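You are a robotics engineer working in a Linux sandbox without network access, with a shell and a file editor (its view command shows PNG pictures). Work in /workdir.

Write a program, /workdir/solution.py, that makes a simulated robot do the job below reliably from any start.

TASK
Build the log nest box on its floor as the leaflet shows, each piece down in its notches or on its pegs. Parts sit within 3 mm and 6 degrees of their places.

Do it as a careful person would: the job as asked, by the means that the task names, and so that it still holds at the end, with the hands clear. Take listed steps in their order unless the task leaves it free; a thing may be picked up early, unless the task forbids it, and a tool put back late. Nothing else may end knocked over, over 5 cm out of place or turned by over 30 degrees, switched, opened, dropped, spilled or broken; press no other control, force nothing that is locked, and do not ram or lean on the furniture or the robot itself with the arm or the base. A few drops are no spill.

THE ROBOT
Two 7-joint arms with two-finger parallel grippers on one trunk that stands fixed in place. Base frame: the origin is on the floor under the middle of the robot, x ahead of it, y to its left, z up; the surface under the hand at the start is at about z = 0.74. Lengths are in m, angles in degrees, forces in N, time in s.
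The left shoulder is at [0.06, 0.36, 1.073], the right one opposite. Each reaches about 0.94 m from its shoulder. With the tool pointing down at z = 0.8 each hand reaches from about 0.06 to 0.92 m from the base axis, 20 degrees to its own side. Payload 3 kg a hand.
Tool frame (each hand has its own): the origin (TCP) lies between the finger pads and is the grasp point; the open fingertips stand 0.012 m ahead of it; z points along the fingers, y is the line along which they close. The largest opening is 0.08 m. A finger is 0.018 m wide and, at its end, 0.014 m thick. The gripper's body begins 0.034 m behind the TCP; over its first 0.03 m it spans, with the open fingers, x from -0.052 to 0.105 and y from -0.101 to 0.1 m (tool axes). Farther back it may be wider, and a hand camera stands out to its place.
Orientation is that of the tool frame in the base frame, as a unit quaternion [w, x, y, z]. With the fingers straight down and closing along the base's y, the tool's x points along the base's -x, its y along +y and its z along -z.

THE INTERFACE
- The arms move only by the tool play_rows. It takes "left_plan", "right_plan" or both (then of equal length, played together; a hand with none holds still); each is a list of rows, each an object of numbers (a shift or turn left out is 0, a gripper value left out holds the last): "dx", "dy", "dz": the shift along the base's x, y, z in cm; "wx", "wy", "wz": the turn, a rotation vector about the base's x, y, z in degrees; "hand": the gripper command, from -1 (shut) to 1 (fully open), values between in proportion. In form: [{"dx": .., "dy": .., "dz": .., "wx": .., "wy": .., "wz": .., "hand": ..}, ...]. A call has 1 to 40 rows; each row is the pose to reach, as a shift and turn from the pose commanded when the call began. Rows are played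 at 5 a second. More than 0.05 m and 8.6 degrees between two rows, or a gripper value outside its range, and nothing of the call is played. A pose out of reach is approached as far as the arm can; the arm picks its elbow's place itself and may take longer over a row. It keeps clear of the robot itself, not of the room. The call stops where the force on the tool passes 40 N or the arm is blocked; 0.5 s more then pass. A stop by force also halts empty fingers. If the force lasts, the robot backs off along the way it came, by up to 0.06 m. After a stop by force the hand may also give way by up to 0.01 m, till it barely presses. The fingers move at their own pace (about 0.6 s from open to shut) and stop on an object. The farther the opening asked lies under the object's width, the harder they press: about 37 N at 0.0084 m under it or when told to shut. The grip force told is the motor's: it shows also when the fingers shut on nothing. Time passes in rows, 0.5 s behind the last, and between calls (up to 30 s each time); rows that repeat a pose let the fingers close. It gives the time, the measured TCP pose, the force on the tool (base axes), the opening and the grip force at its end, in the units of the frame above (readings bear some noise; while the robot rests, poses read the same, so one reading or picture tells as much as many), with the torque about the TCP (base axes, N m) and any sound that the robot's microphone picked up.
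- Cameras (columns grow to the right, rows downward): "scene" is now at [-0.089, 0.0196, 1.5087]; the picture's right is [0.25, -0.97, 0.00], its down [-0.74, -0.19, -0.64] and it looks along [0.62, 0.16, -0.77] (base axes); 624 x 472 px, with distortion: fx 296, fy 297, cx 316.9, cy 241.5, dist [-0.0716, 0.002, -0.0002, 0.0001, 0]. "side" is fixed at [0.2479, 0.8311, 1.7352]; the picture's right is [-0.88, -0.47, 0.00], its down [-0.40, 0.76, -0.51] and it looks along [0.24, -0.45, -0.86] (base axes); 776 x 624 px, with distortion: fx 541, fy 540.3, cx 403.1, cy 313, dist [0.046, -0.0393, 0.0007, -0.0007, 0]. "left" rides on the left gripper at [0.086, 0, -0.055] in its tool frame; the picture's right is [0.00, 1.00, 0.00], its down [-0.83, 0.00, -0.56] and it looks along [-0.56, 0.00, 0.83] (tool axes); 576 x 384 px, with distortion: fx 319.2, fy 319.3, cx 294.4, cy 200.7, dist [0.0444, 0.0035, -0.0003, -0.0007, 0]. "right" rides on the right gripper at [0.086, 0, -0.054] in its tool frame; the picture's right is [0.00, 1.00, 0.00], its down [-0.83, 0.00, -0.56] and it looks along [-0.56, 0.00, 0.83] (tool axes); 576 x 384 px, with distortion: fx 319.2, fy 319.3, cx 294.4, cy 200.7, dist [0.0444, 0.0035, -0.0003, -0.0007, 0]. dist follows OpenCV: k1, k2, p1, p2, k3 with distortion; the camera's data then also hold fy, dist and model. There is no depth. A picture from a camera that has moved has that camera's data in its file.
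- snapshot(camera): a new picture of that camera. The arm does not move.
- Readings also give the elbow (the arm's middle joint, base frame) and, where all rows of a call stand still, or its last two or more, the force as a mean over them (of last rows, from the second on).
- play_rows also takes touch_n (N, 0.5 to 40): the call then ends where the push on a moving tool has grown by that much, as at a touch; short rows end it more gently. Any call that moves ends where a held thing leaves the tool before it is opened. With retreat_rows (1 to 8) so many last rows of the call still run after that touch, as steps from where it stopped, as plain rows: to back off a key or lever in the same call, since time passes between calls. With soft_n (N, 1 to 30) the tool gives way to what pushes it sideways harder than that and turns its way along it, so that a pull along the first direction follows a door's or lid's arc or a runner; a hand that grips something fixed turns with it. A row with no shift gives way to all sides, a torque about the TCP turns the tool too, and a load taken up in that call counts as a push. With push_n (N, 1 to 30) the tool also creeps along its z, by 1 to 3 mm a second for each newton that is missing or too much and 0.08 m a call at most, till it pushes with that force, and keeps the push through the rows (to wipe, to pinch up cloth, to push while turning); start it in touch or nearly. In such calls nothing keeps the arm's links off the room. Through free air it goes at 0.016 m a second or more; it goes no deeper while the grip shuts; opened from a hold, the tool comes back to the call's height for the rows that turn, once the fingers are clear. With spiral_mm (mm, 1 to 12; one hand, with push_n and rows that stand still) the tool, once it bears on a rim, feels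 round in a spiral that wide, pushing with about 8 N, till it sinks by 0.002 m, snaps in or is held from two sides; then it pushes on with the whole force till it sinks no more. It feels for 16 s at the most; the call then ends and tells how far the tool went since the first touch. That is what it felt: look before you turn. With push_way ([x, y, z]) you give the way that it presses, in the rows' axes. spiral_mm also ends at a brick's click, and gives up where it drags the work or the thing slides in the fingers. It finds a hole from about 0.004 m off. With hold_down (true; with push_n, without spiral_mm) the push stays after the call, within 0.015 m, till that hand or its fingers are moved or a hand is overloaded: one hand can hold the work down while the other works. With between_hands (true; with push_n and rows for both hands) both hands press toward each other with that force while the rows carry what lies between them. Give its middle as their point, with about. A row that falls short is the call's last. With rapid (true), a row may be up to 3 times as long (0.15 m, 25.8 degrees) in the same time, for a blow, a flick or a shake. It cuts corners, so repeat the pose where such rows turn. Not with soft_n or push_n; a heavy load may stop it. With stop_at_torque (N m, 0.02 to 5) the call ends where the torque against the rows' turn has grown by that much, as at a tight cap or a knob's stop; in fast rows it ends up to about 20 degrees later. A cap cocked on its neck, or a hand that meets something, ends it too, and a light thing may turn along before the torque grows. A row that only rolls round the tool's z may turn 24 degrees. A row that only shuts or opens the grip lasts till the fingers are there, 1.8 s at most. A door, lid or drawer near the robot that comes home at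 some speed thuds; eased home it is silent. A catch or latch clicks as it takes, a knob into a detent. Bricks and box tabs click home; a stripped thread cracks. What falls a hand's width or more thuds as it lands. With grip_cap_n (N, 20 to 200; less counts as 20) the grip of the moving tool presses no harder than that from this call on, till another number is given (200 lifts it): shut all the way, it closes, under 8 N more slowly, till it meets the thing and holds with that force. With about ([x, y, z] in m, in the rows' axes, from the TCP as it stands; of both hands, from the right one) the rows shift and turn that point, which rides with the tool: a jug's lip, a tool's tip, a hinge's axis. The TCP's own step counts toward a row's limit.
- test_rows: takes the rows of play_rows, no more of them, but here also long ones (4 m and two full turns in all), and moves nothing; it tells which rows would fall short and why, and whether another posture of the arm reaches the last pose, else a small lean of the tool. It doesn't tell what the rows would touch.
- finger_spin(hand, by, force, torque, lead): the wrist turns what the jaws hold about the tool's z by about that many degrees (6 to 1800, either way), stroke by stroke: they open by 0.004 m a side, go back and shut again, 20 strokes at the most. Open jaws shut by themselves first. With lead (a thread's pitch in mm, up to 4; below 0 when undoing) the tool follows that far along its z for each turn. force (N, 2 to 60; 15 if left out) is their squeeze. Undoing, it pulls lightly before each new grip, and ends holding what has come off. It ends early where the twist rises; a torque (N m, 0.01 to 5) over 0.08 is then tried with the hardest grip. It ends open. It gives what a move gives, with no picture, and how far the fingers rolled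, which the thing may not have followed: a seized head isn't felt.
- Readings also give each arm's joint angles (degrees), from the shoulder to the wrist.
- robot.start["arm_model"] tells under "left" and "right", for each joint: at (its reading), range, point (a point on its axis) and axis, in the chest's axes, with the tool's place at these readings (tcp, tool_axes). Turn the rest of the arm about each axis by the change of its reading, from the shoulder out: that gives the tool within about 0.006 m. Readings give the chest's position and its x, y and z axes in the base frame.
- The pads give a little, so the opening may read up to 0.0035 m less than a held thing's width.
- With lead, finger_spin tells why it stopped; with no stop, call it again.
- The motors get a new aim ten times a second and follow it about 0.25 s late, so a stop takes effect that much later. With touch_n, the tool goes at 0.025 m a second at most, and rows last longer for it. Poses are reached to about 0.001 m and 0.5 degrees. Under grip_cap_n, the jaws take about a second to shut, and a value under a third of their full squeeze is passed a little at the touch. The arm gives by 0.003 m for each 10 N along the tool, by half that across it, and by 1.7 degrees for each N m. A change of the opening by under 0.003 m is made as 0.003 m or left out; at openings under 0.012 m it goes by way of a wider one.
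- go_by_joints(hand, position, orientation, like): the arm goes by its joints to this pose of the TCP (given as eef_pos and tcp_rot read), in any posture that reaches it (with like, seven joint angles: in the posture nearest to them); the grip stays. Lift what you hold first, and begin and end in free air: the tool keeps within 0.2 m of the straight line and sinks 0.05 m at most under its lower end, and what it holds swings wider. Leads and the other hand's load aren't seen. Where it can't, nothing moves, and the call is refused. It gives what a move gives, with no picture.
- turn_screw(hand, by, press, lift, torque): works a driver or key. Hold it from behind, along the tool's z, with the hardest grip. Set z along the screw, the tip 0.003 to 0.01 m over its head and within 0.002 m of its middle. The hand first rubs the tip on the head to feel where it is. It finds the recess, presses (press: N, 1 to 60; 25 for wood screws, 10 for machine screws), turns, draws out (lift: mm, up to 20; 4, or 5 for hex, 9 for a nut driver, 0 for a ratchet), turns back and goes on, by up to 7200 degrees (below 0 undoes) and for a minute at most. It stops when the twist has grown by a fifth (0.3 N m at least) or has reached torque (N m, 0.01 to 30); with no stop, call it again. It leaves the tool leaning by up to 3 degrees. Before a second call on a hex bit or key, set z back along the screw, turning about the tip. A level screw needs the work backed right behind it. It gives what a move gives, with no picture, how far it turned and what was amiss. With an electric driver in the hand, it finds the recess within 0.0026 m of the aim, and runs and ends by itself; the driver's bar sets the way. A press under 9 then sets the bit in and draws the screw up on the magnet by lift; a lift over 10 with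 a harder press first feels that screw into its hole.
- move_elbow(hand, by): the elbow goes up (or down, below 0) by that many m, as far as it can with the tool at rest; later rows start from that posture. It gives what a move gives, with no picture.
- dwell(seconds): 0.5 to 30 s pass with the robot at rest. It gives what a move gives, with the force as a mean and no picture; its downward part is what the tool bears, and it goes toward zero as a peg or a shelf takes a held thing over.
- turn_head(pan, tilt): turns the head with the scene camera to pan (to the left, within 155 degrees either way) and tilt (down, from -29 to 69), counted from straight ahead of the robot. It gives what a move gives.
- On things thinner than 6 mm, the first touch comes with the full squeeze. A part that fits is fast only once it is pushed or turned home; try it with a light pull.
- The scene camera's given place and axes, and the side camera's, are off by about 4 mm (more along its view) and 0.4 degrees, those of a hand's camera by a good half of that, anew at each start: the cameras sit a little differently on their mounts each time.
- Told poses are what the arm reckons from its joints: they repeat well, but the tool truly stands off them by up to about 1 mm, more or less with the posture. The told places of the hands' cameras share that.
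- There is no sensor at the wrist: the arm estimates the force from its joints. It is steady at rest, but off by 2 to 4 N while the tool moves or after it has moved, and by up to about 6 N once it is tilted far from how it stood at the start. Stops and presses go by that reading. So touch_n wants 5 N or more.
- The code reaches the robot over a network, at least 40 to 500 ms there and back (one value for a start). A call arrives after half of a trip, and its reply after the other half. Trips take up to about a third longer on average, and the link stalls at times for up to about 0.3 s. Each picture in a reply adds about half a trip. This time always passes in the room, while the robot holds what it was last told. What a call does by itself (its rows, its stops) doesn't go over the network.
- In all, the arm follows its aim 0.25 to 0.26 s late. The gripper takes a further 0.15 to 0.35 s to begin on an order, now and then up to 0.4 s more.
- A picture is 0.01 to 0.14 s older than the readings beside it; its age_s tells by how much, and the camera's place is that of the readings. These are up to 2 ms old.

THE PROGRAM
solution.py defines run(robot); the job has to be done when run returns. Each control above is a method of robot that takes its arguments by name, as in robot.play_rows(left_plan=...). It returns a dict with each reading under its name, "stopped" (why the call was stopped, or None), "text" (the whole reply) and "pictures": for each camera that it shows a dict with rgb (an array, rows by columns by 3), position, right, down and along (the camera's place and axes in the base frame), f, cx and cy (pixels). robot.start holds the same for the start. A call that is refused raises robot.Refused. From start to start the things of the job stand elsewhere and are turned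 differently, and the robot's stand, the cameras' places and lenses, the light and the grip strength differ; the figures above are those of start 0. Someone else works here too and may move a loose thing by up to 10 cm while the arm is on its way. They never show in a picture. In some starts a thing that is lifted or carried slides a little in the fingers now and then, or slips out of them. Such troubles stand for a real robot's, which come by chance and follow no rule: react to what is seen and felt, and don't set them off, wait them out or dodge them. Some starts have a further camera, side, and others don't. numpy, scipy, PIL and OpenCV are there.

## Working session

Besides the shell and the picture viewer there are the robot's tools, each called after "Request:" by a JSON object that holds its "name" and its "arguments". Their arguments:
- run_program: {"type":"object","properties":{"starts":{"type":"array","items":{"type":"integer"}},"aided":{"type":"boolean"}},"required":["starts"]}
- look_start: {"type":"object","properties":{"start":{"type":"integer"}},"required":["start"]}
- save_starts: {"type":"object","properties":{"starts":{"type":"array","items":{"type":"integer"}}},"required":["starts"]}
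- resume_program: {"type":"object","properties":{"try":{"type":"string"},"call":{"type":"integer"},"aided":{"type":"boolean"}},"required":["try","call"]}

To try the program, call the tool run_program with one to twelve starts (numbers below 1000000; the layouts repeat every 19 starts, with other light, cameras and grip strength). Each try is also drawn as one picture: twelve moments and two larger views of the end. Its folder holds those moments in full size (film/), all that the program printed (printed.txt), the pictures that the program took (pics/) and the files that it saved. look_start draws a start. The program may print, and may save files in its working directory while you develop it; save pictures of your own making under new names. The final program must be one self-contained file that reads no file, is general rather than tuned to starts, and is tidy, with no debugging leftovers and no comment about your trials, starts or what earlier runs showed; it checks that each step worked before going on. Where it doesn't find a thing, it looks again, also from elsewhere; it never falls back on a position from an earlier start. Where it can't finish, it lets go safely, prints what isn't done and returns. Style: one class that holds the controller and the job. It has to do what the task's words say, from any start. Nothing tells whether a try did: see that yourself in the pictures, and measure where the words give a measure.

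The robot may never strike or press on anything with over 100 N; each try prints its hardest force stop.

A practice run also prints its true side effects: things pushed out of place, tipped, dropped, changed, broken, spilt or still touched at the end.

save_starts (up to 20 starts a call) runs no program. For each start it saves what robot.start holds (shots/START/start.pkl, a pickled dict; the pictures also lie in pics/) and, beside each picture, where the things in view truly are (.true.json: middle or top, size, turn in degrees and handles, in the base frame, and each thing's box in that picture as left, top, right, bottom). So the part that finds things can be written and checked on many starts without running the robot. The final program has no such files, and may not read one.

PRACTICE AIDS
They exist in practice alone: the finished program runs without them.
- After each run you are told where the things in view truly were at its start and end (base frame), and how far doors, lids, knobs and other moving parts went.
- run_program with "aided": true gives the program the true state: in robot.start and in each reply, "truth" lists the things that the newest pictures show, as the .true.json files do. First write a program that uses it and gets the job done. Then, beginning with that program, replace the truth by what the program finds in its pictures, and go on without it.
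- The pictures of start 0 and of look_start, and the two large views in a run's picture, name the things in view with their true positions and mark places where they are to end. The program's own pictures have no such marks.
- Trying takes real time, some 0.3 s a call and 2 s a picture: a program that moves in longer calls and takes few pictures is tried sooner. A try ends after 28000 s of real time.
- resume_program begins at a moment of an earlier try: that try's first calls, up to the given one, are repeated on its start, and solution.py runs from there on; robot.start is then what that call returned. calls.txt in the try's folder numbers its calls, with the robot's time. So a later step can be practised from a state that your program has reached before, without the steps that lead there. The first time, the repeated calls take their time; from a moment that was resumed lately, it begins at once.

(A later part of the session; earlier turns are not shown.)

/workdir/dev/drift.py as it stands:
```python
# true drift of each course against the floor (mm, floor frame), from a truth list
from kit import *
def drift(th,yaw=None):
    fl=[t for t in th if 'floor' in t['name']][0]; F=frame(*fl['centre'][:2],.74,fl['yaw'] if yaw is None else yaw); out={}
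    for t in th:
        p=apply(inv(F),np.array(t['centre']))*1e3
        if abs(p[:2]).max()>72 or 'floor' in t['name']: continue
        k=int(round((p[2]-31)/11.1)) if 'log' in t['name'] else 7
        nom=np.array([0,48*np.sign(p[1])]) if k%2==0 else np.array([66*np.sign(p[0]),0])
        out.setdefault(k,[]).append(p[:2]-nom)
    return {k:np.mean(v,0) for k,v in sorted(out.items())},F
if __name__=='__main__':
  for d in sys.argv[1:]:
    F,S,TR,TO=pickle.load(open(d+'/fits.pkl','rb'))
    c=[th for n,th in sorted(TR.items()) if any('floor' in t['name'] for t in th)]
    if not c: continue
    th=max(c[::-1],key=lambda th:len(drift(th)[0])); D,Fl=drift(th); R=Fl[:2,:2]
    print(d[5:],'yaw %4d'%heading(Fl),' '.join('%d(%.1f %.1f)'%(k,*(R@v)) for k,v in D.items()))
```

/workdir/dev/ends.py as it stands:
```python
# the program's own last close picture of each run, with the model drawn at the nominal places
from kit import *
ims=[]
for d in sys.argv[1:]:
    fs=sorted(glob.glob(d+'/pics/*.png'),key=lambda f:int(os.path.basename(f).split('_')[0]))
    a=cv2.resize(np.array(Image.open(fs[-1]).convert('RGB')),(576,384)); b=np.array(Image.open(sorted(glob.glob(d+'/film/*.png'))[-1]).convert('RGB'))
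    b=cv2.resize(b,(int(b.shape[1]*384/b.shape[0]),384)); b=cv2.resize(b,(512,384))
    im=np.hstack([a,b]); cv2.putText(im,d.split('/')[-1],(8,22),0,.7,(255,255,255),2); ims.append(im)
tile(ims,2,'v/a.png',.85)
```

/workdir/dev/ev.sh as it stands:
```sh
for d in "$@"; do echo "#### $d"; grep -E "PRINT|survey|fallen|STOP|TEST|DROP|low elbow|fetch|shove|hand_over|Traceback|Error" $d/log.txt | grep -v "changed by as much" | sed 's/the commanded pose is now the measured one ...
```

```bash
cd /workdir; sed -n 1,300p src/e_job.py
```

```text
    def survey(self):
        """Finds the table, the leaflet, the house and the loose parts anew."""
        views = self.overview()
        self.ground = find_ground(views)
        self.fixtures = [find_leaflet(views, self.ground)]
        self.ground *= 1 - hull_of(height_map(self.fixtures) > 20 * MM, 0)
        guesses = [part for part in candidates(views, SECTIONS, 0.45) if self.ground[cells(part.pose[:3, 3])]]
        if not self.calibrated:
            likeliest = []
            for part in guesses:
                if len(likeliest) < 14 and not clashes(part, likeliest):
                    likeliest.append(part)
            fit(views, [([part], ON_TABLE) for part in likeliest], self.fixtures, (6, 5, 4, 3, 2, 2), self.mounts)
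        self.loose = []
        self.find_house(views)
        self.find_loose(views, [part for part in guesses if part.kind != "floor"])
        if not self.calibrated:
            self.calibrate(views)
        self.find_missing(views)
        self.check_top(views)
        self.find_rolls(views)
        self.find_ridge(views)

    def calibrate(self, views):
        """Finds how each camera truly sits on its hand."""
        for hand in HANDS[::-1]:
            middle = self.shoulders[hand][:2] * [1, 0.6] + [0.42, 0]
            spots = [part.pose[:2, 3] for part in self.house + self.loose]
            views += self.close_views(hand, min(spots, key=lambda spot: norm(spot - middle)))
        bodies = [([part], leeway(part)) for part in self.house + self.loose]
        fit(views, bodies, self.scene(), (8, 5, 3, 2, 2, 2), self.mounts)
        self.calibrated = True

    def house_at(self, pose, count):
        """The floor, lying flat at that place, with so many pieces on it."""
        floor = resting("floor", *pose[:2, 3], heading(pose))
        return [make_part("floor", floor)] + [make_part(kind, floor @ place) for kind, place in STEPS[:count]]

    def pieces_to_come(self):
        return self.house_at(self.house[0].pose, len(STEPS))[len(self.house):]

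    def find_house(self, views):
        """Finds the house, near its last place if it has one, with the next piece if that has come to sit."""
        poses = [floor.pose for floor in candidates(views, ["floor"], 0.15) if self.ground[cells(floor.pose[:3, 3])]
                 if not self.house or distance(floor, self.house[0]) < 0.15][:5]
        poses += [floor.pose @ frame(x, y) for floor, x, y in product(self.house[:1], *[(0, -0.012, 0.012)] * 2)]
        options = []
        for pose in poses:
            if self.house and pose[:3, 0] @ self.house[0].pose[:3, 0] < 0:
                pose = pose @ frame(yaw=180)
            house = self.house_at(pose, len(self.house[1:]))
            near = best_views(views, house[0])
            fit(near, [(house, ON_TABLE)], house + self.fixtures, (8, 6, 4, 3, 2))
            options.append((joint_agreement(near, house, house + self.fixtures), house))
        score, house = max(options, key=lambda option: option[0], default=(0, None))
        if score < 0.5:
            raise RuntimeError("the floor was not found")
        self.house = house
        self.house += [piece for piece in self.pieces_to_come()[:1] if self.sits(views, piece)]

    def sits(self, views, piece):
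        """Whether the pictures show a piece of the house in its place, rather than what lies under it."""
        seen, near, scene = changed(piece), best_views(views, piece), without(self.scene(), piece)
        fit(near, [([seen], IN_PLACE)], scene, (5, 4, 3, 2))
        return (astray(seen, piece.pose).max() < 4 * MM
                and agreement(near, seen, scene)[0] > bareness(near, piece, without(self.house, piece), scene) + 0.25)

    def check_top(self, views):
        """Strikes pieces off the top of the house that no longer sit, provided that they are found elsewhere."""
        house, loose, missing = self.house, list(self.loose), self.missing()
        for count in range(1, len(house))[-2:]:
            if not self.sits(views, house[count]):
                self.house = house[:count]
                self.find_missing(views)
                if self.missing() - missing:
                    self.house, self.loose = house, loose
                return

    def missing(self):
        """How many parts of each sort are needed and not found yet."""
        return Counter(map(sort_of, self.pieces_to_come())) - Counter(map(sort_of, self.loose))

    def find_loose(self, views, guesses):
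        """Finds the parts that stand on the table, and logs that lie on their sides."""
        bars = [*product(("long log", "short log"), lies("long log")[:2]), ("gable", UPRIGHT)]
        found = []
        for guess in guesses:
            if clashes(guess, self.scene() + found):
                continue
            options = [make_part(kind, resting(kind, *guess.pose[:2, 3], heading(guess.pose), lie))
                       for kind, lie in (bars if SECTIONS[guess.kind][0] == "wood" else [(guess.kind, UPRIGHT)])]
            best = likeliest_fit(views, options, leeway, self.scene() + found)
            if best.likeness > 0.72:
                found.append(best)
        for part in sorted(found, key=lambda part: -part.likeness):
            if self.missing()[part.kind]:
                self.loose.append(part)

    def find_missing(self, views):
        """Seeks the missing parts in any pose; failing that, looks closely where things went amiss and at the house."""
        spots = [self.house[0].pose[:3, 3], *self.mishaps[-1:]]
        while self.missing():
            if any([self.find_fallen(views, kind) for kind in self.missing()]):
                continue
            if not spots:
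                break
            spot = spots.pop()
            views += self.close_views(self.nearer_hand(spot), spot)

    def find_fallen(self, views, kind):
        """Seeks one more part of that kind, also leaning in the next piece's place, and tells whether it found one."""
        guesses = fallen_guesses(views, kind, self.scene(), self.ground)
        guesses += [make_part(kind, raised(piece.pose, lift) @ frame(roll=roll)) for piece in self.pieces_to_come()[:1]
                    for lift, roll in product((2, 8), range(-21, 22, 7)) if sort_of(piece) == kind]
        part = likeliest_fit(views, guesses, lambda part: ANYHOW, self.scene())
        if part.likeness < 0.62 or not self.ground[cells(part.pose[:3, 3])]:
            return False
        if not askew(part):
            part.pose = settled(part)
            fit(best_views(views, part), [([part], leeway(part))], self.scene(), (4, 3, 2))
        self.loose.append(part)
        return True

    def find_rolls(self, views):
        """Tells the logs that have come to rest on an edge from those that lie on a face."""
        for log in [part for part in self.loose if part.kind in LOGS and part.likeness < 0.82]:
            options = [changed(log, pose=raised(log.pose, 1) @ frame(roll=roll)) for roll in (45, -45)]
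            rolled = likeliest_fit(views, options, lambda part: ANYHOW, without(self.scene(), log))
            if rolled.likeness > log.likeness + 0.05:
                log.pose = rolled.pose

    def find_ridge(self, views):
        """Tells the ridge from the long logs by its peg. In doubt, it looks closely at the likeliest two."""
        if any(piece.kind == "ridge" for piece in self.house):
            return
        options = [Record(log=log, pose=pose) for log in self.loose if log.kind == "long log"
                   for pose in [log.pose, log.pose @ frame(roll=180)][: 1 if lie_of(log) is UPRIGHT else 2]]

        def score(option):
            return peg_likeness(views, option.pose, without(self.scene(), option.log))

        rivals = sorted(options, key=score)[-2:]
        if len(rivals) == 2 and score(rivals[1]) < score(rivals[0]) + 0.2:
            for spot in (rival.pose[:3, 3] for rival in rivals):
                views += self.close_views(self.nearer_hand(spot), spot)
        best = max(options, key=score, default=None)
        if best and score(best) > (0.42 if self.missing()["long log"] else 0):
            best.log.kind, best.log.shape, best.log.pose = "ridge", SHAPES["ridge"], best.pose

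    # ------------------------------------------------------------ planning

    def berth(self, hand, tool, width, cloud):
        """What it costs to have the hand there with that width between its fingers, and the opening that suits best."""
        best = (np.inf, None)
        strain = np.inf if tool[2, 2] > -0.45 else max(self.strain(hand, pose) for pose in (tool, backed(tool, 90)))
        if strain < np.inf and self.arm_gap(hand, tool, cloud) > 0:
            strain += 4 * min(sum(norm(tool[:3, 3] - spot) < 0.02 for spot in self.mishaps), 2)
            for play in (1.5, 2.5, 3.5, 5, 8):
                boxes = hand_boxes(width, width + 2 * play)
                gap = gap_to(cloud, tool, boxes)
                if gap < 1 or gap_to_table(tool, boxes) < 0.4:
                    break
                best = min(best, (strain + 6 / (gap + 0.5) + 4 / play, width + 2 * play))
        return best

    def holds(self, part, obstacles, ways):
        """How those of the grips that can do so hold the part where it is."""
        cloud = cloud_of([other for other in without(obstacles, part) if distance(other, part) < 0.45])
        for grip, turn in product(ways, turns(part.kind)):
            cost, opening = self.berth(grip.hand, part.pose @ turn @ grip.pose, grip.width, cloud)
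            if opening:
                yield make_hold(grip, part.pose @ turn, opening, cost)

    def effort(self, part, obstacles):
        """The cost of the best way to take a part up; HOPELESS at most."""
        holds = islice(self.holds(part, obstacles, grips(part.kind, True)), 12)
        return min([HOPELESS, *(hold.cost for hold in holds)])

    def make_plan(self, act, part, take, goal, cost=0.0, **more):
        """A plan to take a part by that hold and bring it to the goal; up is the way in which it comes off there."""
        plan = Record(act=act, part=part, start=take.pose, goal=goal, up=UP, cost=take.cost + cost,
                      hand=take.grip.hand, grip=take.grip.pose, seat=take.grip.pose,
                      width=take.grip.width, opening=take.opening, release=take.opening)
        return changed(plan, **more)

    def carries(self, act, part, takes, goal, **more):
        """The plans that bring a part from one of these holds to the goal."""
        puts = self.holds(make_part(part.kind, goal), without(self.scene(), part), grips_of(takes))
        return [self.make_plan(act, part, take, put.pose, put.berth, release=put.opening, **more)
                for put in puts for take in takes if take.grip is put.grip]

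    def first_workable(self, plans):
        """The cheapest of the plans whose whole way is clear and within the arm's reach."""
        for plan in cheapest(plans, 25):
            self.park(other_than(plan.hand))
            if self.wound_up(plan.hand) and not self.held:
                self.park(plan.hand)
            take, put = plan.start @ plan.grip, plan.goal @ plan.grip
            lifted = self.tool(plan.hand) if self.held else backed(take, 90)
            there = self.route(plan.hand, self.tool(plan.hand), lifted)
            across = self.route(plan.hand, lifted, raised(put, 70, plan.up), plan)
            if there and across:
                poses = there[::-5][::-1] + [take] + across[::5] + across[-1:] + [put]
                if not any("fall short" in key for key in self.robot.test_rows(**self.rows(plan.hand, poses))):
                    return plan
        return None

    def room(self, obstacles, rim=30):
        """A map of how far each cell is from the obstacles and from a strip (mm) along the table's rim."""
        free = cv2.erode(self.ground, np.ones((rim + 1, rim + 1))) * (height_map(obstacles) < 2 * MM)
        return cv2.distanceTransform(free.astype(np.uint8), cv2.DIST_L2, 5) * CELL

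    def free_spots(self, part, lie, obstacles):
        """Places and headings on the open table for a part, roomy and near ones first."""
        room, wanted = self.room(obstacles), 0.12 if part.kind == "gable" else 0.06
        places, spots = GRID[::12, ::12].reshape(-1, 2), []
        way = norm(places - part.pose[:2, 3], axis=1) + norm(places - self.house[0].pose[:2, 3], axis=1)
        for yaw in range(0, 180 if lie is UPRIGHT else 360, 30):
            footprint = apply(frame(yaw=yaw) @ lie, part.shape.cloud[::7])[:, :2]
            gap = room[cells(places[:, None] + footprint)].min(1)
            spots += [(way[i] - 15 * min(gap[i], wanted), *places[i], yaw) for i in np.flatnonzero(gap > 0.022)]
        return [spot[1:] for spot in sorted(spots)]

    def plans_aside(self, part, takes, act):
        """Plans that bring a part from these holds to where it can be taken at ease, even once the house has grown."""
        kind, to_come = part.kind, self.pieces_to_come()
        obstacles = without(self.scene(), part) + to_come
        puts = cheapest(put for piece in [piece for piece in to_come if piece.kind == kind][:1]
                        for put in self.holds(piece, self.house, grips(kind)))
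        usable = grips_of(put for put in puts if put.cost < puts[0].cost + 8) or grips(kind)
        lie = min(lies(kind), key=lambda lie: (lie @ takes[0].grip.pose)[2, 2])
        plans = []
        for spot in self.free_spots(part, lie, obstacles)[:1500]:
            later = make_part(kind, resting(kind, *spot, lie if kind == "chimney" else UPRIGHT))
            if options := self.carries(act, part, takes, resting(kind, *spot, lie)):
                if any(hold.berth < 2.5 for hold in self.holds(later, obstacles, usable[:20])):
                    plans.append(options)
            if len(plans) == 6:
                break
        return sum(plans, [])

    def plan_aside(self, part, rough=False):
        takes = cheapest(islice(self.holds(part, self.scene(), grips(part.kind, rough)), 30), 6)
        return takes and self.first_workable(self.plans_aside(part, takes, self.fetch))

    def plan_shove(self, part):
        """A plan to slide a part with the shut fingertips to where it is easier to take, or has more room."""
        others = without(self.scene(), part)
        room, taken, cloud, plans = self.room(others), self.room(others, 0) < 3 * MM, cloud_of(others), []

        def merit(shift):
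            there = changed(part, pose=frame(*shift) @ part.pose)
            farness = min(norm((there.pose[:3, 3] - shoulder)[:2]) for shoulder in self.shoulders.values())
            roominess = np.minimum(room[cells(cloud_of([there]))], 0.1).mean()
            return 200 * roominess - 600 * max(farness, 0.78) - self.effort(there, others)

        for path in (path @ level(part)[:3, :3].T for path in slides(part)):
            overlaps = taken[cells(cloud_of([part]) + path[:, None])].mean(1)
            if max(overlaps) > overlaps[0] + 0.01 or (gain := merit(path[-1]) - merit(path[0])) <= 0:
                continue
            for (tips, lean), hand in product(fingertips(part), HANDS):
                tool = level(part) @ tips
                cost = max(self.berth(hand, frame(*shift) @ tool, 0, cloud)[0] for shift in path[[0, 2, 6, -1]])
                if cost < np.inf:
                    grip = Record(hand=hand, pose=inv(part.pose) @ tool, width=0, cost=lean / 8 - gain)
                    take = make_hold(grip, part.pose, 0, cost)
                    plans.append(self.make_plan(self.shove, part, take, frame(*path[-1]) @ part.pose, path=path))
        return self.first_workable(plans)

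    def plan_righting(self, part):
        """A plan that takes a fallen part a step towards standing upright on the table."""
        if askew(part):
            return self.plan_aside(part) or self.plan_aside(part, True)
        plans = []
        ways = [grip for grip in grips(part.kind, True) if grip.pose[0, 2] > -0.01 and grip.pose[0, 3] < 6 * MM]
        for take in self.holds(part, self.scene(), ways):
            goal, hand = meeting(part, take.grip), take.grip.hand
            cost = self.strain(hand, goal @ take.grip.pose) + self.strain(other_than(hand), goal @ second_grip(part))
            plans.append(self.make_plan(self.hand_over, part, take, goal, cost, release=take.grip.width + 20))
        return self.first_workable(plans)

    def plan_access(self, parts):
        """A plan that moves one of the parts, or what hems it in, to a better place."""
        efforts = [self.effort(part, self.scene()) for part in parts]
        blockers = [other for part, effort in zip(parts, efforts) for other in without(self.loose, *parts)
                    if distance(part, other) < 0.2 and effort > self.effort(part, without(self.scene(), other)) + 4]
        plans = chain((self.plan_aside(part) for part in blockers + parts),
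                      (self.plan_aside(part, True) for part in parts + blockers),
                      (self.plan_shove(part) for part in parts if part.kind != "chimney" and not askew(part)))
        return next(filter(None, plans), None)

    def plan_building(self, parts, piece):
        """A plan that builds one of the parts in as that piece; those near the house go first."""
        plans = []
        for part in parts:
            takes = list(self.holds(part, self.scene(), grips(part.kind)))
            farness = 15 * min(distance(part, self.house[0]), 0.28)
            plans += [changed(plan, cost=plan.cost + farness) for plan in
                      self.carries(self.build_in, part, takes, piece.pose, up=piece.pose[:3, 2]) if plan.cost < 18]
        return self.first_workable(plans)
```

```bash
cd /workdir; sed -n 300,580p src/e_job.py
```

```text
        return self.first_workable(plans)

    def plan_next(self):
        """The next thing to do: right what has fallen, clear away what the house would hem in, or build."""
        fallen = [part for part in self.loose
                  if askew(part) or (lie_of(part) is not UPRIGHT and part.kind != "chimney")]
        for part in sorted(fallen, key=lambda part: -cloud_of([part])[:, 2].mean()):
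            if plan := self.plan_righting(part) or self.plan_access([part]):
                return plan

        piece = self.pieces_to_come()[0]
        standing, grown = without(self.loose, *fallen), self.house + [piece] + self.fixtures
        hemmed = [part for part in standing if distance(part, self.house[0]) < 0.3
                  and self.effort(part, grown) > min(self.effort(part, self.fixtures) + 3, HOPELESS / 2)]
        urgent = [part for part in hemmed if part.kind == piece.kind][:1]
        for part in without(hemmed, *urgent):
            if plan := self.plan_aside(part) or self.plan_access([part]):
                return plan
        for parts in (urgent, [part for part in standing if part.kind == piece.kind]):
            if plan := self.plan_building(parts, piece) or self.plan_access(parts):
                return plan
        raise RuntimeError(f"found no {piece.kind} that a hand can get at")

    # ------------------------------------------------------------ handling

    def lenience(self):
        """By how much the checks by eye ease after setbacks, since poor light may be to blame."""
        return 0.04 * min(self.setbacks, 4)

    def confirm(self, hand, part):
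        """Looks whether a loose part and its neighbours lie as they should, and corrects the part's pose."""
        views, others = [self.look(hand)], without(self.scene(), part)
        fit(views, [([part], leeway(part))], self.scene(), (12, 8, 5, 3, 2, 2))
        rolled = likeness(views, changed(part, pose=part.pose @ frame(roll=90)), others) if part.kind in LOGS else 0
        if likeness(views, part, others) < max(0.6 - self.lenience(), rolled - 0.04):
            raise RuntimeError(f"the {part.kind} does not lie as expected")
        if part.kind == "long log" and peg_likeness(views, part.pose, others) > 0.32 + self.lenience() / 2:
            raise RuntimeError("the long log shows the ridge's peg")
        for other in without(self.loose, part):
            share, amount = agreement([shrunk(views[0])], other, self.scene())
            if amount > 30 and share < 0.35:
                raise RuntimeError(f"a {other.kind} is no longer where it was")

    def reach(self, hand, tool, opening):
        """Goes along the fingers to the pose, ready to stop at a touch."""
        self.reaching = Record(hand=hand, opening=opening)
        self.play(hand, [backed(tool, way) for way in range(85, -1, -5)], touch_n=8)
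        if apart(self.tool(hand), tool)[0] > 3.5 * MM:
            raise RuntimeError(f"the {hand} hand met something")

    def approach(self, plan):
        """Brings the fingers to the plan's part, after a close look at it."""
        plan.part.pose = plan.start
        self.travel(plan.hand, backed(plan.start @ plan.grip, 90), plan.opening)
        self.confirm(plan.hand, plan.part)
        self.reach(plan.hand, plan.part.pose @ plan.grip, plan.opening)

    def squeeze(self, hand, width):
        """Shuts the fingers, with a halt just short of the part so that they meet it gently."""
        self.set_fingers(hand, width + 3)
        shut = self.set_fingers(hand, 0) or self.set_fingers(hand, 0)
        if not shut or abs(self.width(hand) - width) > 1 + width / 10:
            raise RuntimeError(f"the {hand} fingers did not close on their part")

    def pick(self, plan):
        """Takes the plan's part up. One that lies askew may be wedged, so it is drawn straight up."""
        self.approach(plan)
        self.squeeze(plan.hand, plan.width)
        self.loose, self.held = without(self.loose, plan.part), plan
        self.withdraw(plan.hand, UP if askew(plan.part) else None)

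    def sight(self):
        """Measures how the held part sits in the fingers, and gives the picture."""
        plan = self.held
        view, tool = self.look(plan.hand), self.tool(plan.hand)
        plan.part.pose = tool @ inv(plan.grip)
        fit_held(shrunk(view), plan.part, tool)
        plan.seat = inv(plan.part.pose) @ tool
        return view

    def sight_house(self):
        """Measures, in one picture, both the held part and where the house stands, unless a roof hides that."""
        views, part = [self.sight()], self.held.part
        if agreement([shrunk(views[0])], part, [])[0] < (0.3 if part.kind == "chimney" else 0.44) - self.lenience():
            raise RuntimeError(f"the {part.kind} does not sit in the fingers as it should")
        if part.kind == "roof":
            return
        self.house = self.house_at(self.house[0].pose, len(self.house) - 1)
        scene = self.scene() + [part]
        fit(views, [(self.house, HOUSE)], scene, (8, 5, 3, 2, 2))
        if joint_agreement(views, self.house, scene) < 0.35:
            raise RuntimeError("the house is no longer as it was")

    def shortfall(self, goal):
        """By how many mm the held part stays above the goal."""
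        return (self.tool(self.held.hand) - goal @ self.held.seat)[:3, 3] @ self.held.up / MM

    def lower(self, goal, start):
        """Brings the held part down onto the goal by touch, from that height."""
        plan = self.held
        heights = [*range(start, 20, -5), 20, 19, 17, *range(15, 0, -2), -0.3]
        self.reaching = Record(hand=plan.hand, opening=plan.release)
        self.play(plan.hand, [raised(goal, height, plan.up) @ plan.seat for height in heights], touch_n=8)

    def seat_on(self, goal, start):
        """Lowers a piece into its place, and tells whether it went down.

        A gable that sticks in its notches is pressed home, lest it lean. So is a chimney that stops on its peg;
        failing that, it feels round for the hole.
        """
        hand, kind = self.held.hand, self.held.part.kind
        self.lower(goal, start)
        for least, most, press in PRESSES.get(kind, ()):
            if least <= self.shortfall(goal) < most:
                self.play(hand, [self.tool(hand)] * 9, push_way=[0, 0, -1], **press)
        return self.shortfall(goal) < (7 if kind == "chimney" else 3)

    def release(self):
        """Lets go and draws the hand back."""
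        plan, self.held = self.held, None
        self.set_fingers(plan.hand, plan.release)
        self.withdraw(plan.hand)

    def set_down(self, plan):
        self.travel(plan.hand, raised(plan.goal, 70) @ plan.seat)
        self.sight()
        self.move(plan.hand, raised(plan.goal, 70) @ plan.seat)
        self.lower(plan.goal, 65)
        if self.shortfall(plan.goal) > 8 + 4 * self.setbacks:
            self.ground *= height_map([changed(plan.part, pose=plan.goal)]) == 0
            raise RuntimeError(f"something lies where the {plan.part.kind} was to be set down")
        self.release()
        plan.part.pose = plan.goal
        self.loose.append(plan.part)
        self.confirm(plan.hand, plan.part)

    def fetch(self, plan):
        self.pick(plan)
        self.set_down(plan)

    def put_away(self):
        """Sets the held part down on the open table."""
        held = self.held
        held.part.pose = self.tool(held.hand) @ inv(held.grip)
        grip = Record(hand=held.hand, pose=held.grip, width=held.width, cost=0)
        plan = self.first_workable(self.plans_aside(held.part, [make_hold(grip, held.part.pose, 0, 0)], self.set_down))
        if not plan:
            raise RuntimeError(f"there is no place to put the {held.part.kind}")
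        self.held = plan
        self.set_down(plan)

    def shove(self, plan):
        """Presses lightly on the part's top and drags it."""
        self.approach(plan)
        tool = raised(plan.part.pose @ plan.grip, -2)
        self.play(plan.hand, [tool, tool] + [frame(*shift) @ tool for shift in plan.path])
        self.withdraw(plan.hand)
        plan.part.pose = plan.goal
        self.confirm(plan.hand, plan.part)

    def hand_over(self, plan):
        """One hand lifts a part that lies on its side; the other takes it over by its flanks and stands it up."""
        other, grip = other_than(plan.hand), second_grip(plan.part)
        self.pick(plan)
        self.travel(plan.hand, plan.goal @ plan.grip)
        self.sight()
        self.travel(other, backed(plan.part.pose @ grip, 90), 46)
        self.reach(other, plan.part.pose @ grip, 46)
        self.squeeze(other, 22)
        self.release()
        self.held = changed(plan, hand=other, grip=grip, seat=grip, width=22, release=38)
        self.put_away()

    def build_in(self, plan):
        hand, part = plan.hand, plan.part
        place = inv(self.house[0].pose) @ plan.goal
        # a roof goes onto its pegs a little uphill from where it comes to rest
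        target = self.aim @ raised(place, 2.1 * place[2, 1], place[:3, 1])
        self.pick(plan)
        self.travel(hand, raised(self.house[0].pose @ target, 70, plan.up) @ plan.seat)
        self.sight_house()
        for height, along, across in ATTEMPTS:
            self.move(hand, raised(self.house[0].pose @ target, height, plan.up) @ plan.seat)
            self.sight_house()
            if self.seat_on(self.house[0].pose @ target @ frame(along * MM, across * MM), height - 2):
                break
        else:
            raise RuntimeError(f"the {part.kind} does not go down")
        self.release()
        views = [self.look(hand)]
        part.pose = self.house[0].pose @ place
        fit(views, [(self.house, HOUSE), ([part], IN_PLACE)], self.scene() + [part], (10, 7, 5, 3, 2, 2))
        off, angle = apart(part.pose, self.house[0].pose @ place)
        if off > 6 * MM or angle > 6 or likeness(views, part, self.scene()) < 0.5:
            raise RuntimeError(f"the {part.kind} does not sit in its place")
        self.house = self.house_at(self.house[0].pose, len(self.house))
        if len(self.house[1:]) in range(6, 17, 2):
            self.plumb()

    def plumb(self):
        """The notches' play adds up: measures how far the top has strayed, and aims the next pieces against it."""
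        floor, count, strays = self.house[0].pose, len(self.house[1:]), []
        for view in self.close_views(self.nearer_hand(floor[:3, 3]), floor[:3, 3], back=0.08):
            house = self.house_at(floor, count)
            scene = house + self.loose + self.fixtures
            fit([view], [(house, HOUSE)], scene, (8, 5, 3, 2))
            fit([view], [(house[:3], PLAY), (house[-4:], PLAY)], scene, (3, 2, 2))
            strays.append(untwist(inv(house[0].pose) @ house[-1].pose @ inv(STEPS[count - 1][1])))
        if strays:
            self.strays.append(np.mean(strays, axis=0))
            self.aim = twist(np.clip(-0.7 * self.strays[-1] - 0.45 * sum(self.strays), -1.2 * PLAY, 1.2 * PLAY))

    def clear_hands(self):
        """Draws back a hand that is down among the parts, and puts what is still held on the table."""
        if self.reaching and self.held and self.held.hand == self.reaching.hand:
            self.withdraw(self.held.hand, self.held.up)
        elif self.reaching:
            self.set_fingers(self.reaching.hand, self.reaching.opening)
            self.withdraw(self.reaching.hand)
        if self.held:
            self.put_away()

    def let_go(self):
        """As a last resort, lowers what is still held straight down till it touches, and leaves it there."""
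        if held := self.held:
            held.up, held.part.pose = UP, self.tool(held.hand) @ inv(held.seat)
            height = int((cloud_of([held.part])[:, 2].min() - TABLE) / MM)
            self.lower(raised(held.part.pose, -height), height)
            self.release()

    # ------------------------------------------------------------ the job

    def carry_out(self, plan):
        """Where a plan fails, its places are noted, so that the next one goes another way."""
        try:
            plan.act(plan)
        except self.troubles:
            self.mishaps += [(plan.start @ plan.grip)[:3, 3], self.tool(plan.hand)[:3, 3]]
            raise

    def build_next(self):
        """Gets one more piece to sit, and tells whether that succeeded. After a setback it takes stock anew."""
        count, sure = len(self.house), bool(self.house)
        self.mishaps, self.setbacks = [], 0
        for _ in range(MOST_MOVES):
            try:
                if sure:
                    self.carry_out(self.plan_next())
                else:
                    self.clear_hands()
                    self.survey()
                if len(self.house) > count:
                    return True
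                sure = True
            except self.troubles as trouble:
                print(f"Piece {max(count, 1)}: {trouble}.")
                self.setbacks, sure = self.setbacks + 1, False
                if self.setbacks > MOST_SETBACKS:
                    break
        return False

    def build(self):
        while len(self.house) <= len(STEPS) and self.build_next():
            pass

    def finish(self):
        """Frees and parks both hands, and tells what is not done."""
        for act in (self.clear_hands, self.let_go, *(partial(self.park, hand) for hand in HANDS)):
            try:
                act()
            except self.troubles as trouble:
                print(f"While clearing the hands: {trouble}.")
        left = [kind for kind, _ in STEPS[len(self.house[1:]):]]
        print(f"Not built in: {', '.join(left)}." if left else "The nest box is built.")


def run(robot):
    builder = NestBoxBuilder(robot)
    builder.build()
    builder.finish()
```

```bash
cd /workdir; python dev/ends.py runs/046_*; sh dev/ev.sh runs/046_* | cut -c1-170; python dev/t25.py runs/046_* 2>&1 | tail -40
```

```text
#### runs/046_start102
[39 103s] survey house 0 [0.78 0.79 0.81 0.83] 22s
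[63 174s] STOP left stopped in row 5 (left hand): the held thing left the tool; [0.5882, 0.4729, 0.8058] [1.9, 0.6, -1.2] 0.0 {}
[63 174s] PRINT Piece 2: the long log left the fingers.
[94 231s] survey house 1 [0.81 0.82 0.82 0.83] 17s
[163 430s] PRINT Piece 6: the left fingers did not close on their part.
[194 486s] survey house 5 [0.82 0.83 0.83 0.85] 20s
[266 694s] == step 10 fetch left long log [0.366 0.477] -> [0.552 0.428] cost 15.9 open 38 grip [-84. 0. 7. 0. 22. 0.] 3s
[343 893s] STOP left stopped in row 10 (left hand): the held thing left the tool; [0.4342, 0.4344, 0.868] [1.7, 1.0, 0.0] 0.0 {'heard': 'thud'}
[343 893s] PRINT Piece 13: the long log left the fingers.
[372 944s] survey house 12 [0.82 0.85 0.86 0.88] 20s
[389 1002s] == step 14 fetch left long log [0.681 0.453] -> [0.576 0.428] cost 13.6 open 38 grip [85. 0. 4.5 0. 0. 0. ] 1s
[529 1364s] PRINT The nest box is built.
#### runs/046_start106
[39 87s] survey house 0 [0.84 0.84 0.84 0.86] 21s
[206 475s] PRINT Piece 10: the long log does not sit in its place.
[236 517s] survey house 9 [0.79 0.81 0.87 0.88] 53s
[236 517s] fallen long log [374.4 145.8 818.1 15. 15.1 92. ] askew 0.81
[238 550s] == step 10 fetch left long log [0.374 0.146] -> [0.6 0.332] cost 14.0 open 38 grip [-18. -0.7 5.9 7. 0. 0. ] 1s
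[245 568s] STOP left stopped in row 15 (left hand): the held thing left the tool; [0.582, 0.3307, 0.8273] [1.2, -0.4, 0.0] 0.0 {'heard': 'thud'}
[245 568s] PRINT Piece 10: the long log left the fingers.
[274 606s] survey house 9 [0.85 0.85 0.85 0.86] 19s
[472 1063s] PRINT The nest box is built.
#### runs/046_start107
[39 93s] survey house 0 [0.75 0.75 0.75 0.78] 24s
[47 122s] STOP left stopped in row 7 (left hand): the held thing left the tool; [0.452, 0.3134, 0.8456] [0.8, 0.3, 0.8] 0.0 {}
[47 122s] PRINT Piece 1: the long log left the fingers.
[76 166s] survey house 0 [0.7 0.73 0.74 0.77] 86s
[76 166s] fallen long log [460.6 434.1 773.1 31.5 106.6 110.2] askew 0.87
[76 166s] fallen long log [537.5 449.1 750.5 117.9 128.9 8.9] askew 0.70
[78 199s] == step 1 fetch left long log [0.461 0.434] -> [0.384 0.692] cost 3.2 open 38 grip [-18. -4.5 0. 90. 0. 0. ] 1s
[92 230s] == step 1 hand_over left long log [0.384 0.692] -> [0.46 0. ] cost 2.1 open 38 grip [-18. 4.5 0. -90. 0. 0. ] 1s
[136 350s] PRINT Piece 2: the left hand met something.
[167 397s] survey house 1 [0.72 0.73 0.75 0.77] 21s
[167 397s] fallen short log [435.9 -16.4 751.7 -11.4 -11.5 89.4] askew 0.75
[168 397s] == step 2 fetch right short log [ 0.436 -0.016] -> [ 0.768 -0.244] cost 17.7 open 29 grip [-67. -0.7 5.9 7. 0. 0. ] 1s
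[318 782s] == step 10 fetch left long log [0.445 0.436] -> [0.384 0.5 ] cost 12.8 open 38 grip [85. 0. 4.5 0. 0. 0. ] 2s
[324 796s] STOP left stopped in row 6 (left hand): the held thing left the tool; [0.4458, 0.522, 0.8215] [1.2, 0.4, -0.6] 0.0 {}
[324 796s] PRINT Piece 10: the long log left the fingers.
[355 843s] survey house 9 [0.75 0.78 0.82 0.83] 18s
[357 866s] == step 10 fetch left long log [0.446 0.437] -> [0.384 0.5 ] cost 16.8 open 38 grip [85. 0. 4.5 0. 0. 0. ] 2s
[441 1055s] == step 14 fetch left long log [0.693 0.415] -> [0.552 0.38 ] cost 13.5 open 38 grip [-85. 0. 4.5 0. 0. 0. ] 2s
[581 1381s] PRINT The nest box is built.
#### runs/046_start108
[39 87s] survey house 0 [0.72 0.72 0.74 0.75] 63s
[155 359s] STOP left stopped in row 7 (left hand): the held thing left the tool; [0.487, 0.0229, 0.8385] [0.2, -0.2, -0.8] 0.0 {}
[155 359s] PRINT Piece 8: the short log left the fingers.
[187 402s] survey house 7 [0.72 0.72 0.74 0.75] 116s
[225 512s] == step 10 fetch left long log [0.839 0.419] -> [0.744 0.452] cost 18.1 open 38 grip [-40. -0.7 5.9 7. 0. 0. ] 3s
[292 646s] == step 13 fetch left long log [0.547 0.402] -> [0.72 0.452] cost 18.2 open 38 grip [-83.2 0. 7.4 0. 32. 0. ] 2s
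[383 842s] STOP right stopped in row 7 (right hand): the held thing left the tool; [0.7517, -0.0617, 0.8391] [-0.5, 1.3, -1.3] 0.0 {}
[383 842s] PRINT Piece 17: the ridge left the fingers.
[415 885s] survey house 16 [0.8 0.84 0.89 0.97] 23s
[433 945s] == step 18 fetch left roof [0.795 0.199] -> [0.576 0.404] cost 3.4 open 30 grip [ 0. 0. 19.5 0. 0. 0. ] 1s
[481 1047s] PRINT Piece 20: the chimney does not lie as expected.
[511 1086s] survey house 19 [0.96] 21s
[536 1159s] PRINT The nest box is built.
#### runs/046_start109
[39 93s] survey house 0 [0.76 0.78 0.78 0.78] 23s
[259 627s] == step 14 fetch left long log [0.386 0.384] -> [0.408 0.404] cost 15.4 open 38 grip [-18. 0.7 5.9 -7. 0. 0. ] 2s
[402 964s] PRINT The nest box is built.
#### runs/046_start110
[39 85s] survey house 0 [0.8 0.84 0.85 0.85] 22s
[190 418s] PRINT Piece 10: the left hand met something.
[221 459s] survey house 9 [0.84 0.87 0.87 0.87] 22s
[331 706s] PRINT Piece 16: a ridge is no longer where it was.
[361 745s] survey house 15 [0.8 0.86 0.88 0.89] 24s
[455 978s] PRINT The nest box is built.
#### runs/046_start111
[39 95s] survey house 0 [0.84 0.86 0.86 0.87] 22s
[43 114s] STOP left stopped in row 16 (left hand): the force on the tool passed its limit at 40 N ; [0.376, 0.5209, 0.7745] [-0.1, -0.6, 3.9] 0.0383 {}
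[43 114s] PRINT Piece 1: the left hand met something.
[75 166s] survey house 0 [0.84 0.85 0.87 0.87] 20s
[429 1021s] PRINT The nest box is built.
#### runs/046_start112
[39 85s] survey house 0 [0.78 0.79 0.82 0.82] 24s
[145 326s] STOP right stopped in row 7 (right hand): the held thing left the tool; [0.6861, -0.1335, 0.8426] [0.3, 1.3, -0.9] 0.0 {}
[145 326s] PRINT Piece 7: the short log left the fingers.
[177 368s] survey house 6 [0.77 0.82 0.82 0.83] 21s
[430 948s] PRINT The nest box is built.
#### runs/046_start113
[39 87s] survey house 0 [0.82 0.87 0.88 0.88] 22s
[102 230s] == step 5 fetch left roof [0.764 0.216] -> [0.792 0.668] cost 8.6 open 30 grip [-28. 0. 19.5 0. 0. 0. ] 1s
[238 537s] == step 12 shove right short log [ 0.809 -0.061] -> [ 0.813 -0.121] cost -27.9 open 0 grip [-20. -2.2 25.8 -22. -22. -88. ] 9s
[244 553s] PRINT Piece 12: the short log does not lie as expected.
[274 594s] survey house 11 [0.83 0.86 0.89 0.9 ] 20s
[275 594s] == step 12 fetch right gable [ 0.731 -0.265] -> [ 0.72 -0.34] cost 2.0 open 38 grip [ 0. 0. 51. 0. 0. 0.] 1s
[289 641s] == step 12 fetch right short log [ 0.813 -0.112] -> [ 0.6 -0.004] cost 11.4 open 38 grip [25.8 0. 7.4 0. 32. 0. ] 1s
[338 750s] == step 14 fetch left long log [0.872 0.445] -> [0.768 0.404] cost 19.3 open 29 grip [-18. -1.6 7.5 12. 0. 0. ] 1s
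[481 1064s] PRINT The nest box is built.
#### runs/046_start114
[39 94s] survey house 0 [0.84 0.86 0.87 0.88] 23s
[102 251s] == step 5 fetch left roof [0.734 0.176] -> [0.768 0.62 ] cost 3.5 open 30 grip [ 0. 0. 19.5 0. 0. 0. ] 1s
[155 379s] PRINT Piece 7: the left fingers did not close on their part.
[186 431s] survey house 6 [0.86 0.88 0.88 0.88] 20s
[186 431s] fallen short log [485.7 46. 751. 71.3 66. 66. ] lying 0.91
[187 431s] == step 7 hand_over right short log [0.486 0.046] -> [0.46 0. ] cost 3.1 open 38 grip [ -3. 4.5 0. -90. 0. 0. ] 1s
[463 1136s] PRINT The nest box is built.
#### runs/046_start115
[39 101s] survey house 0 [0.79 0.79 0.79 0.82] 22s
[313 797s] == step 17 fetch left ridge [ 0.847 -0.07 ] -> [ 0.768 -0.004] cost 15.2 open 38 grip [-86. 0. 7. 0. -22. 0.] 1s
[396 993s] PRINT The nest box is built.
#### runs/046_start116
[39 92s] survey house 0 [0.84 0.87 0.88 0.89] 22s
[117 278s] == step 6 fetch left roof [0.767 0.097] -> [0.528 0.62 ] cost 7.0 open 30 grip [15. 0. 19.5 0. 0. 0. ] 1s
[236 560s] == step 12 fetch right short log [ 0.844 -0.184] -> [ 0.696 -0.1 ] cost 16.3 open 38 grip [-3. -0.7 5.9 7. 0. 0. ] 1s
[243 578s] STOP right stopped in row 9 (right hand): the held thing left the tool; [0.6996, -0.1042, 0.8276] [0.8, 0.3, -0.3] 0.0 {}
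[243 578s] PRINT Piece 12: the short log left the fingers.
[284 674s] survey house 11 [0.84 0.89 0.89 0.89] 20s
[284 674s] fallen short log [757.5 21.4 750.8 13.1 120.7 120.7] lying 0.92
[286 680s] == step 12 hand_over left short log [0.757 0.021] -> [0.46 0. ] cost 6.5 open 38 grip [ -3. 4.5 0. -90. 0. 0. ] 0s
[317 766s] STOP right stopped in row 5 (right hand): the held thing left the tool; [0.6919, -0.1233, 0.8037] [-0.4, 0.0, 0.0] 0.0 {}
[317 766s] PRINT Piece 12: the short log left the fingers.
[349 815s] survey house 11 [0.78 0.86 0.89 0.89] 22s
[482 1146s] STOP left stopped in row 7 (left hand): the held thing left the tool; [0.7164, 0.5678, 0.8483] [2.2, 0.2, 0.1] 0.0 {}
[482 1146s] PRINT Piece 19: the roof left the fingers.
[513 1192s] survey house 18 [0.8 0.91] 24s
[553 1301s] PRINT The nest box is built.
   ridge     [-0.5  0.6  0.1] |0.8| ang 0.9 tilt 0.9 agr 0.80 570
   roof      [-1.2  0.5  0.2] |1.3| ang 0.3 tilt 0.1 agr 0.79 867
   roof      [-0.2  0.7  0.3] |0.8| ang 0.5 tilt 0.5 agr 0.76 999
   chimney   [-0.8  0.7 -0.4] |1.1| ang 0.4 tilt 0.3 agr 0.89 148
runs/046_start113 4 views; floor yaw 168 floor agr 0.92 292
   long log  [-0.2  0.3  0.2] |0.4| ang 0.4 tilt 0.4 agr 0.59 16
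   long log  [0.3 0.9 0.4] |1.0| ang 0.7 tilt 0.4 agr 0.76 17
   gable     [ 0.   0.8 -1.5] |1.8| ang 0.6 tilt 0.6 agr 0.81 153
   gable     [ 0.   0.6 -1.9] |2.0| ang 1.3 tilt 1.2 agr 0.80 171
   ridge     [ 0.3  0.5 -0.1] |0.6| ang 0.5 tilt 0.4 agr 0.88 577
   roof      [ 0.1 -0.   0.2] |0.2| ang 0.2 tilt 0.2 agr 0.82 1004
   roof      [0.6 0.5 0. ] |0.8| ang 0.2 tilt 0.1 agr 0.84 915
   chimney   [ 0.3  0.4 -0.4] |0.6| ang 0.2 tilt 0.2 agr 0.93 152
runs/046_start114 4 views; floor yaw 1 floor agr 0.90 268
   long log  [-0.2  0.1 -0.2] |0.3| ang 1.0 tilt 0.9 agr 0.81 41
   long log  [ 0.4 -0.7  0.1] |0.8| ang 0.1 tilt 0.1 agr 0.67 17
   gable     [-0.  -0.7 -0.9] |1.2| ang 0.3 tilt 0.3 agr 0.73 180
   gable     [ 0.3 -1.3 -1.2] |1.8| ang 0.5 tilt 0.5 agr 0.74 157
   ridge     [-0.2 -1.   0.1] |1.0| ang 0.1 tilt 0.1 agr 0.88 569
   roof      [-0.1 -1.  -0.3] |1.0| ang 0.5 tilt 0.5 agr 0.82 900
   roof      [-0.2 -0.5  0.4] |0.6| ang 0.3 tilt 0.3 agr 0.83 1003
   chimney   [-0.1 -1.4  0. ] |1.4| ang 0.4 tilt 0.4 agr 0.94 158
runs/046_start115 4 views; floor yaw 176 floor agr 0.76 266
   long log  [-0.4  0.   0.2] |0.5| ang 0.2 tilt 0.1 agr 0.74 20
   long log  [-1.2  3.   2.2] |3.9| ang 0.3 tilt 0.1 agr 0.94 45
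   gable     [-0.6  0.6 -1. ] |1.3| ang 0.7 tilt 0.6 agr 0.63 153
   gable     [-0.7  0.9 -1.9] |2.2| ang 1.1 tilt 1.1 agr 0.63 167
   ridge     [-0.5  0.5  0.1] |0.7| ang 0.3 tilt 0.2 agr 0.79 579
   roof      [-0.7  0.1 -0.3] |0.8| ang 0.4 tilt 0.4 agr 0.74 1003
   roof      [-1.3  0.4  0.2] |1.4| ang 0.3 tilt 0.3 agr 0.77 913
   chimney   [-1.3  0.8 -0.5] |1.6| ang 0.4 tilt 0.4 agr 0.86 145
runs/046_start116 4 views; floor yaw 174 floor agr 0.90 258
   long log  [ 0.4  0.3 -0.3] |0.6| ang 0.2 tilt 0.1 agr 0.73 25
   long log  [-0.4  0.2  0.4] |0.6| ang 0.7 tilt 0.5 agr 0.68 26
   gable     [ 0.1  0.5 -1.3] |1.4| ang 0.6 tilt 0.6 agr 0.70 159
   gable     [ 0.3  0.2 -0.6] |0.7| ang 0.7 tilt 0.7 agr 0.71 174
   ridge     [0.3 0.3 0.3] |0.5| ang 1.3 tilt 1.3 agr 0.86 574
   roof      [-0.1  0.2  0.5] |0.5| ang 0.4 tilt 0.4 agr 0.79 1014
   roof      [ 0.5  0.4 -0. ] |0.7| ang 0.2 tilt 0.0 agr 0.82 899
   chimney   [ 0.5  0.  -0.1] |0.5| ang 0.3 tilt 0.3 agr 0.92 155
```

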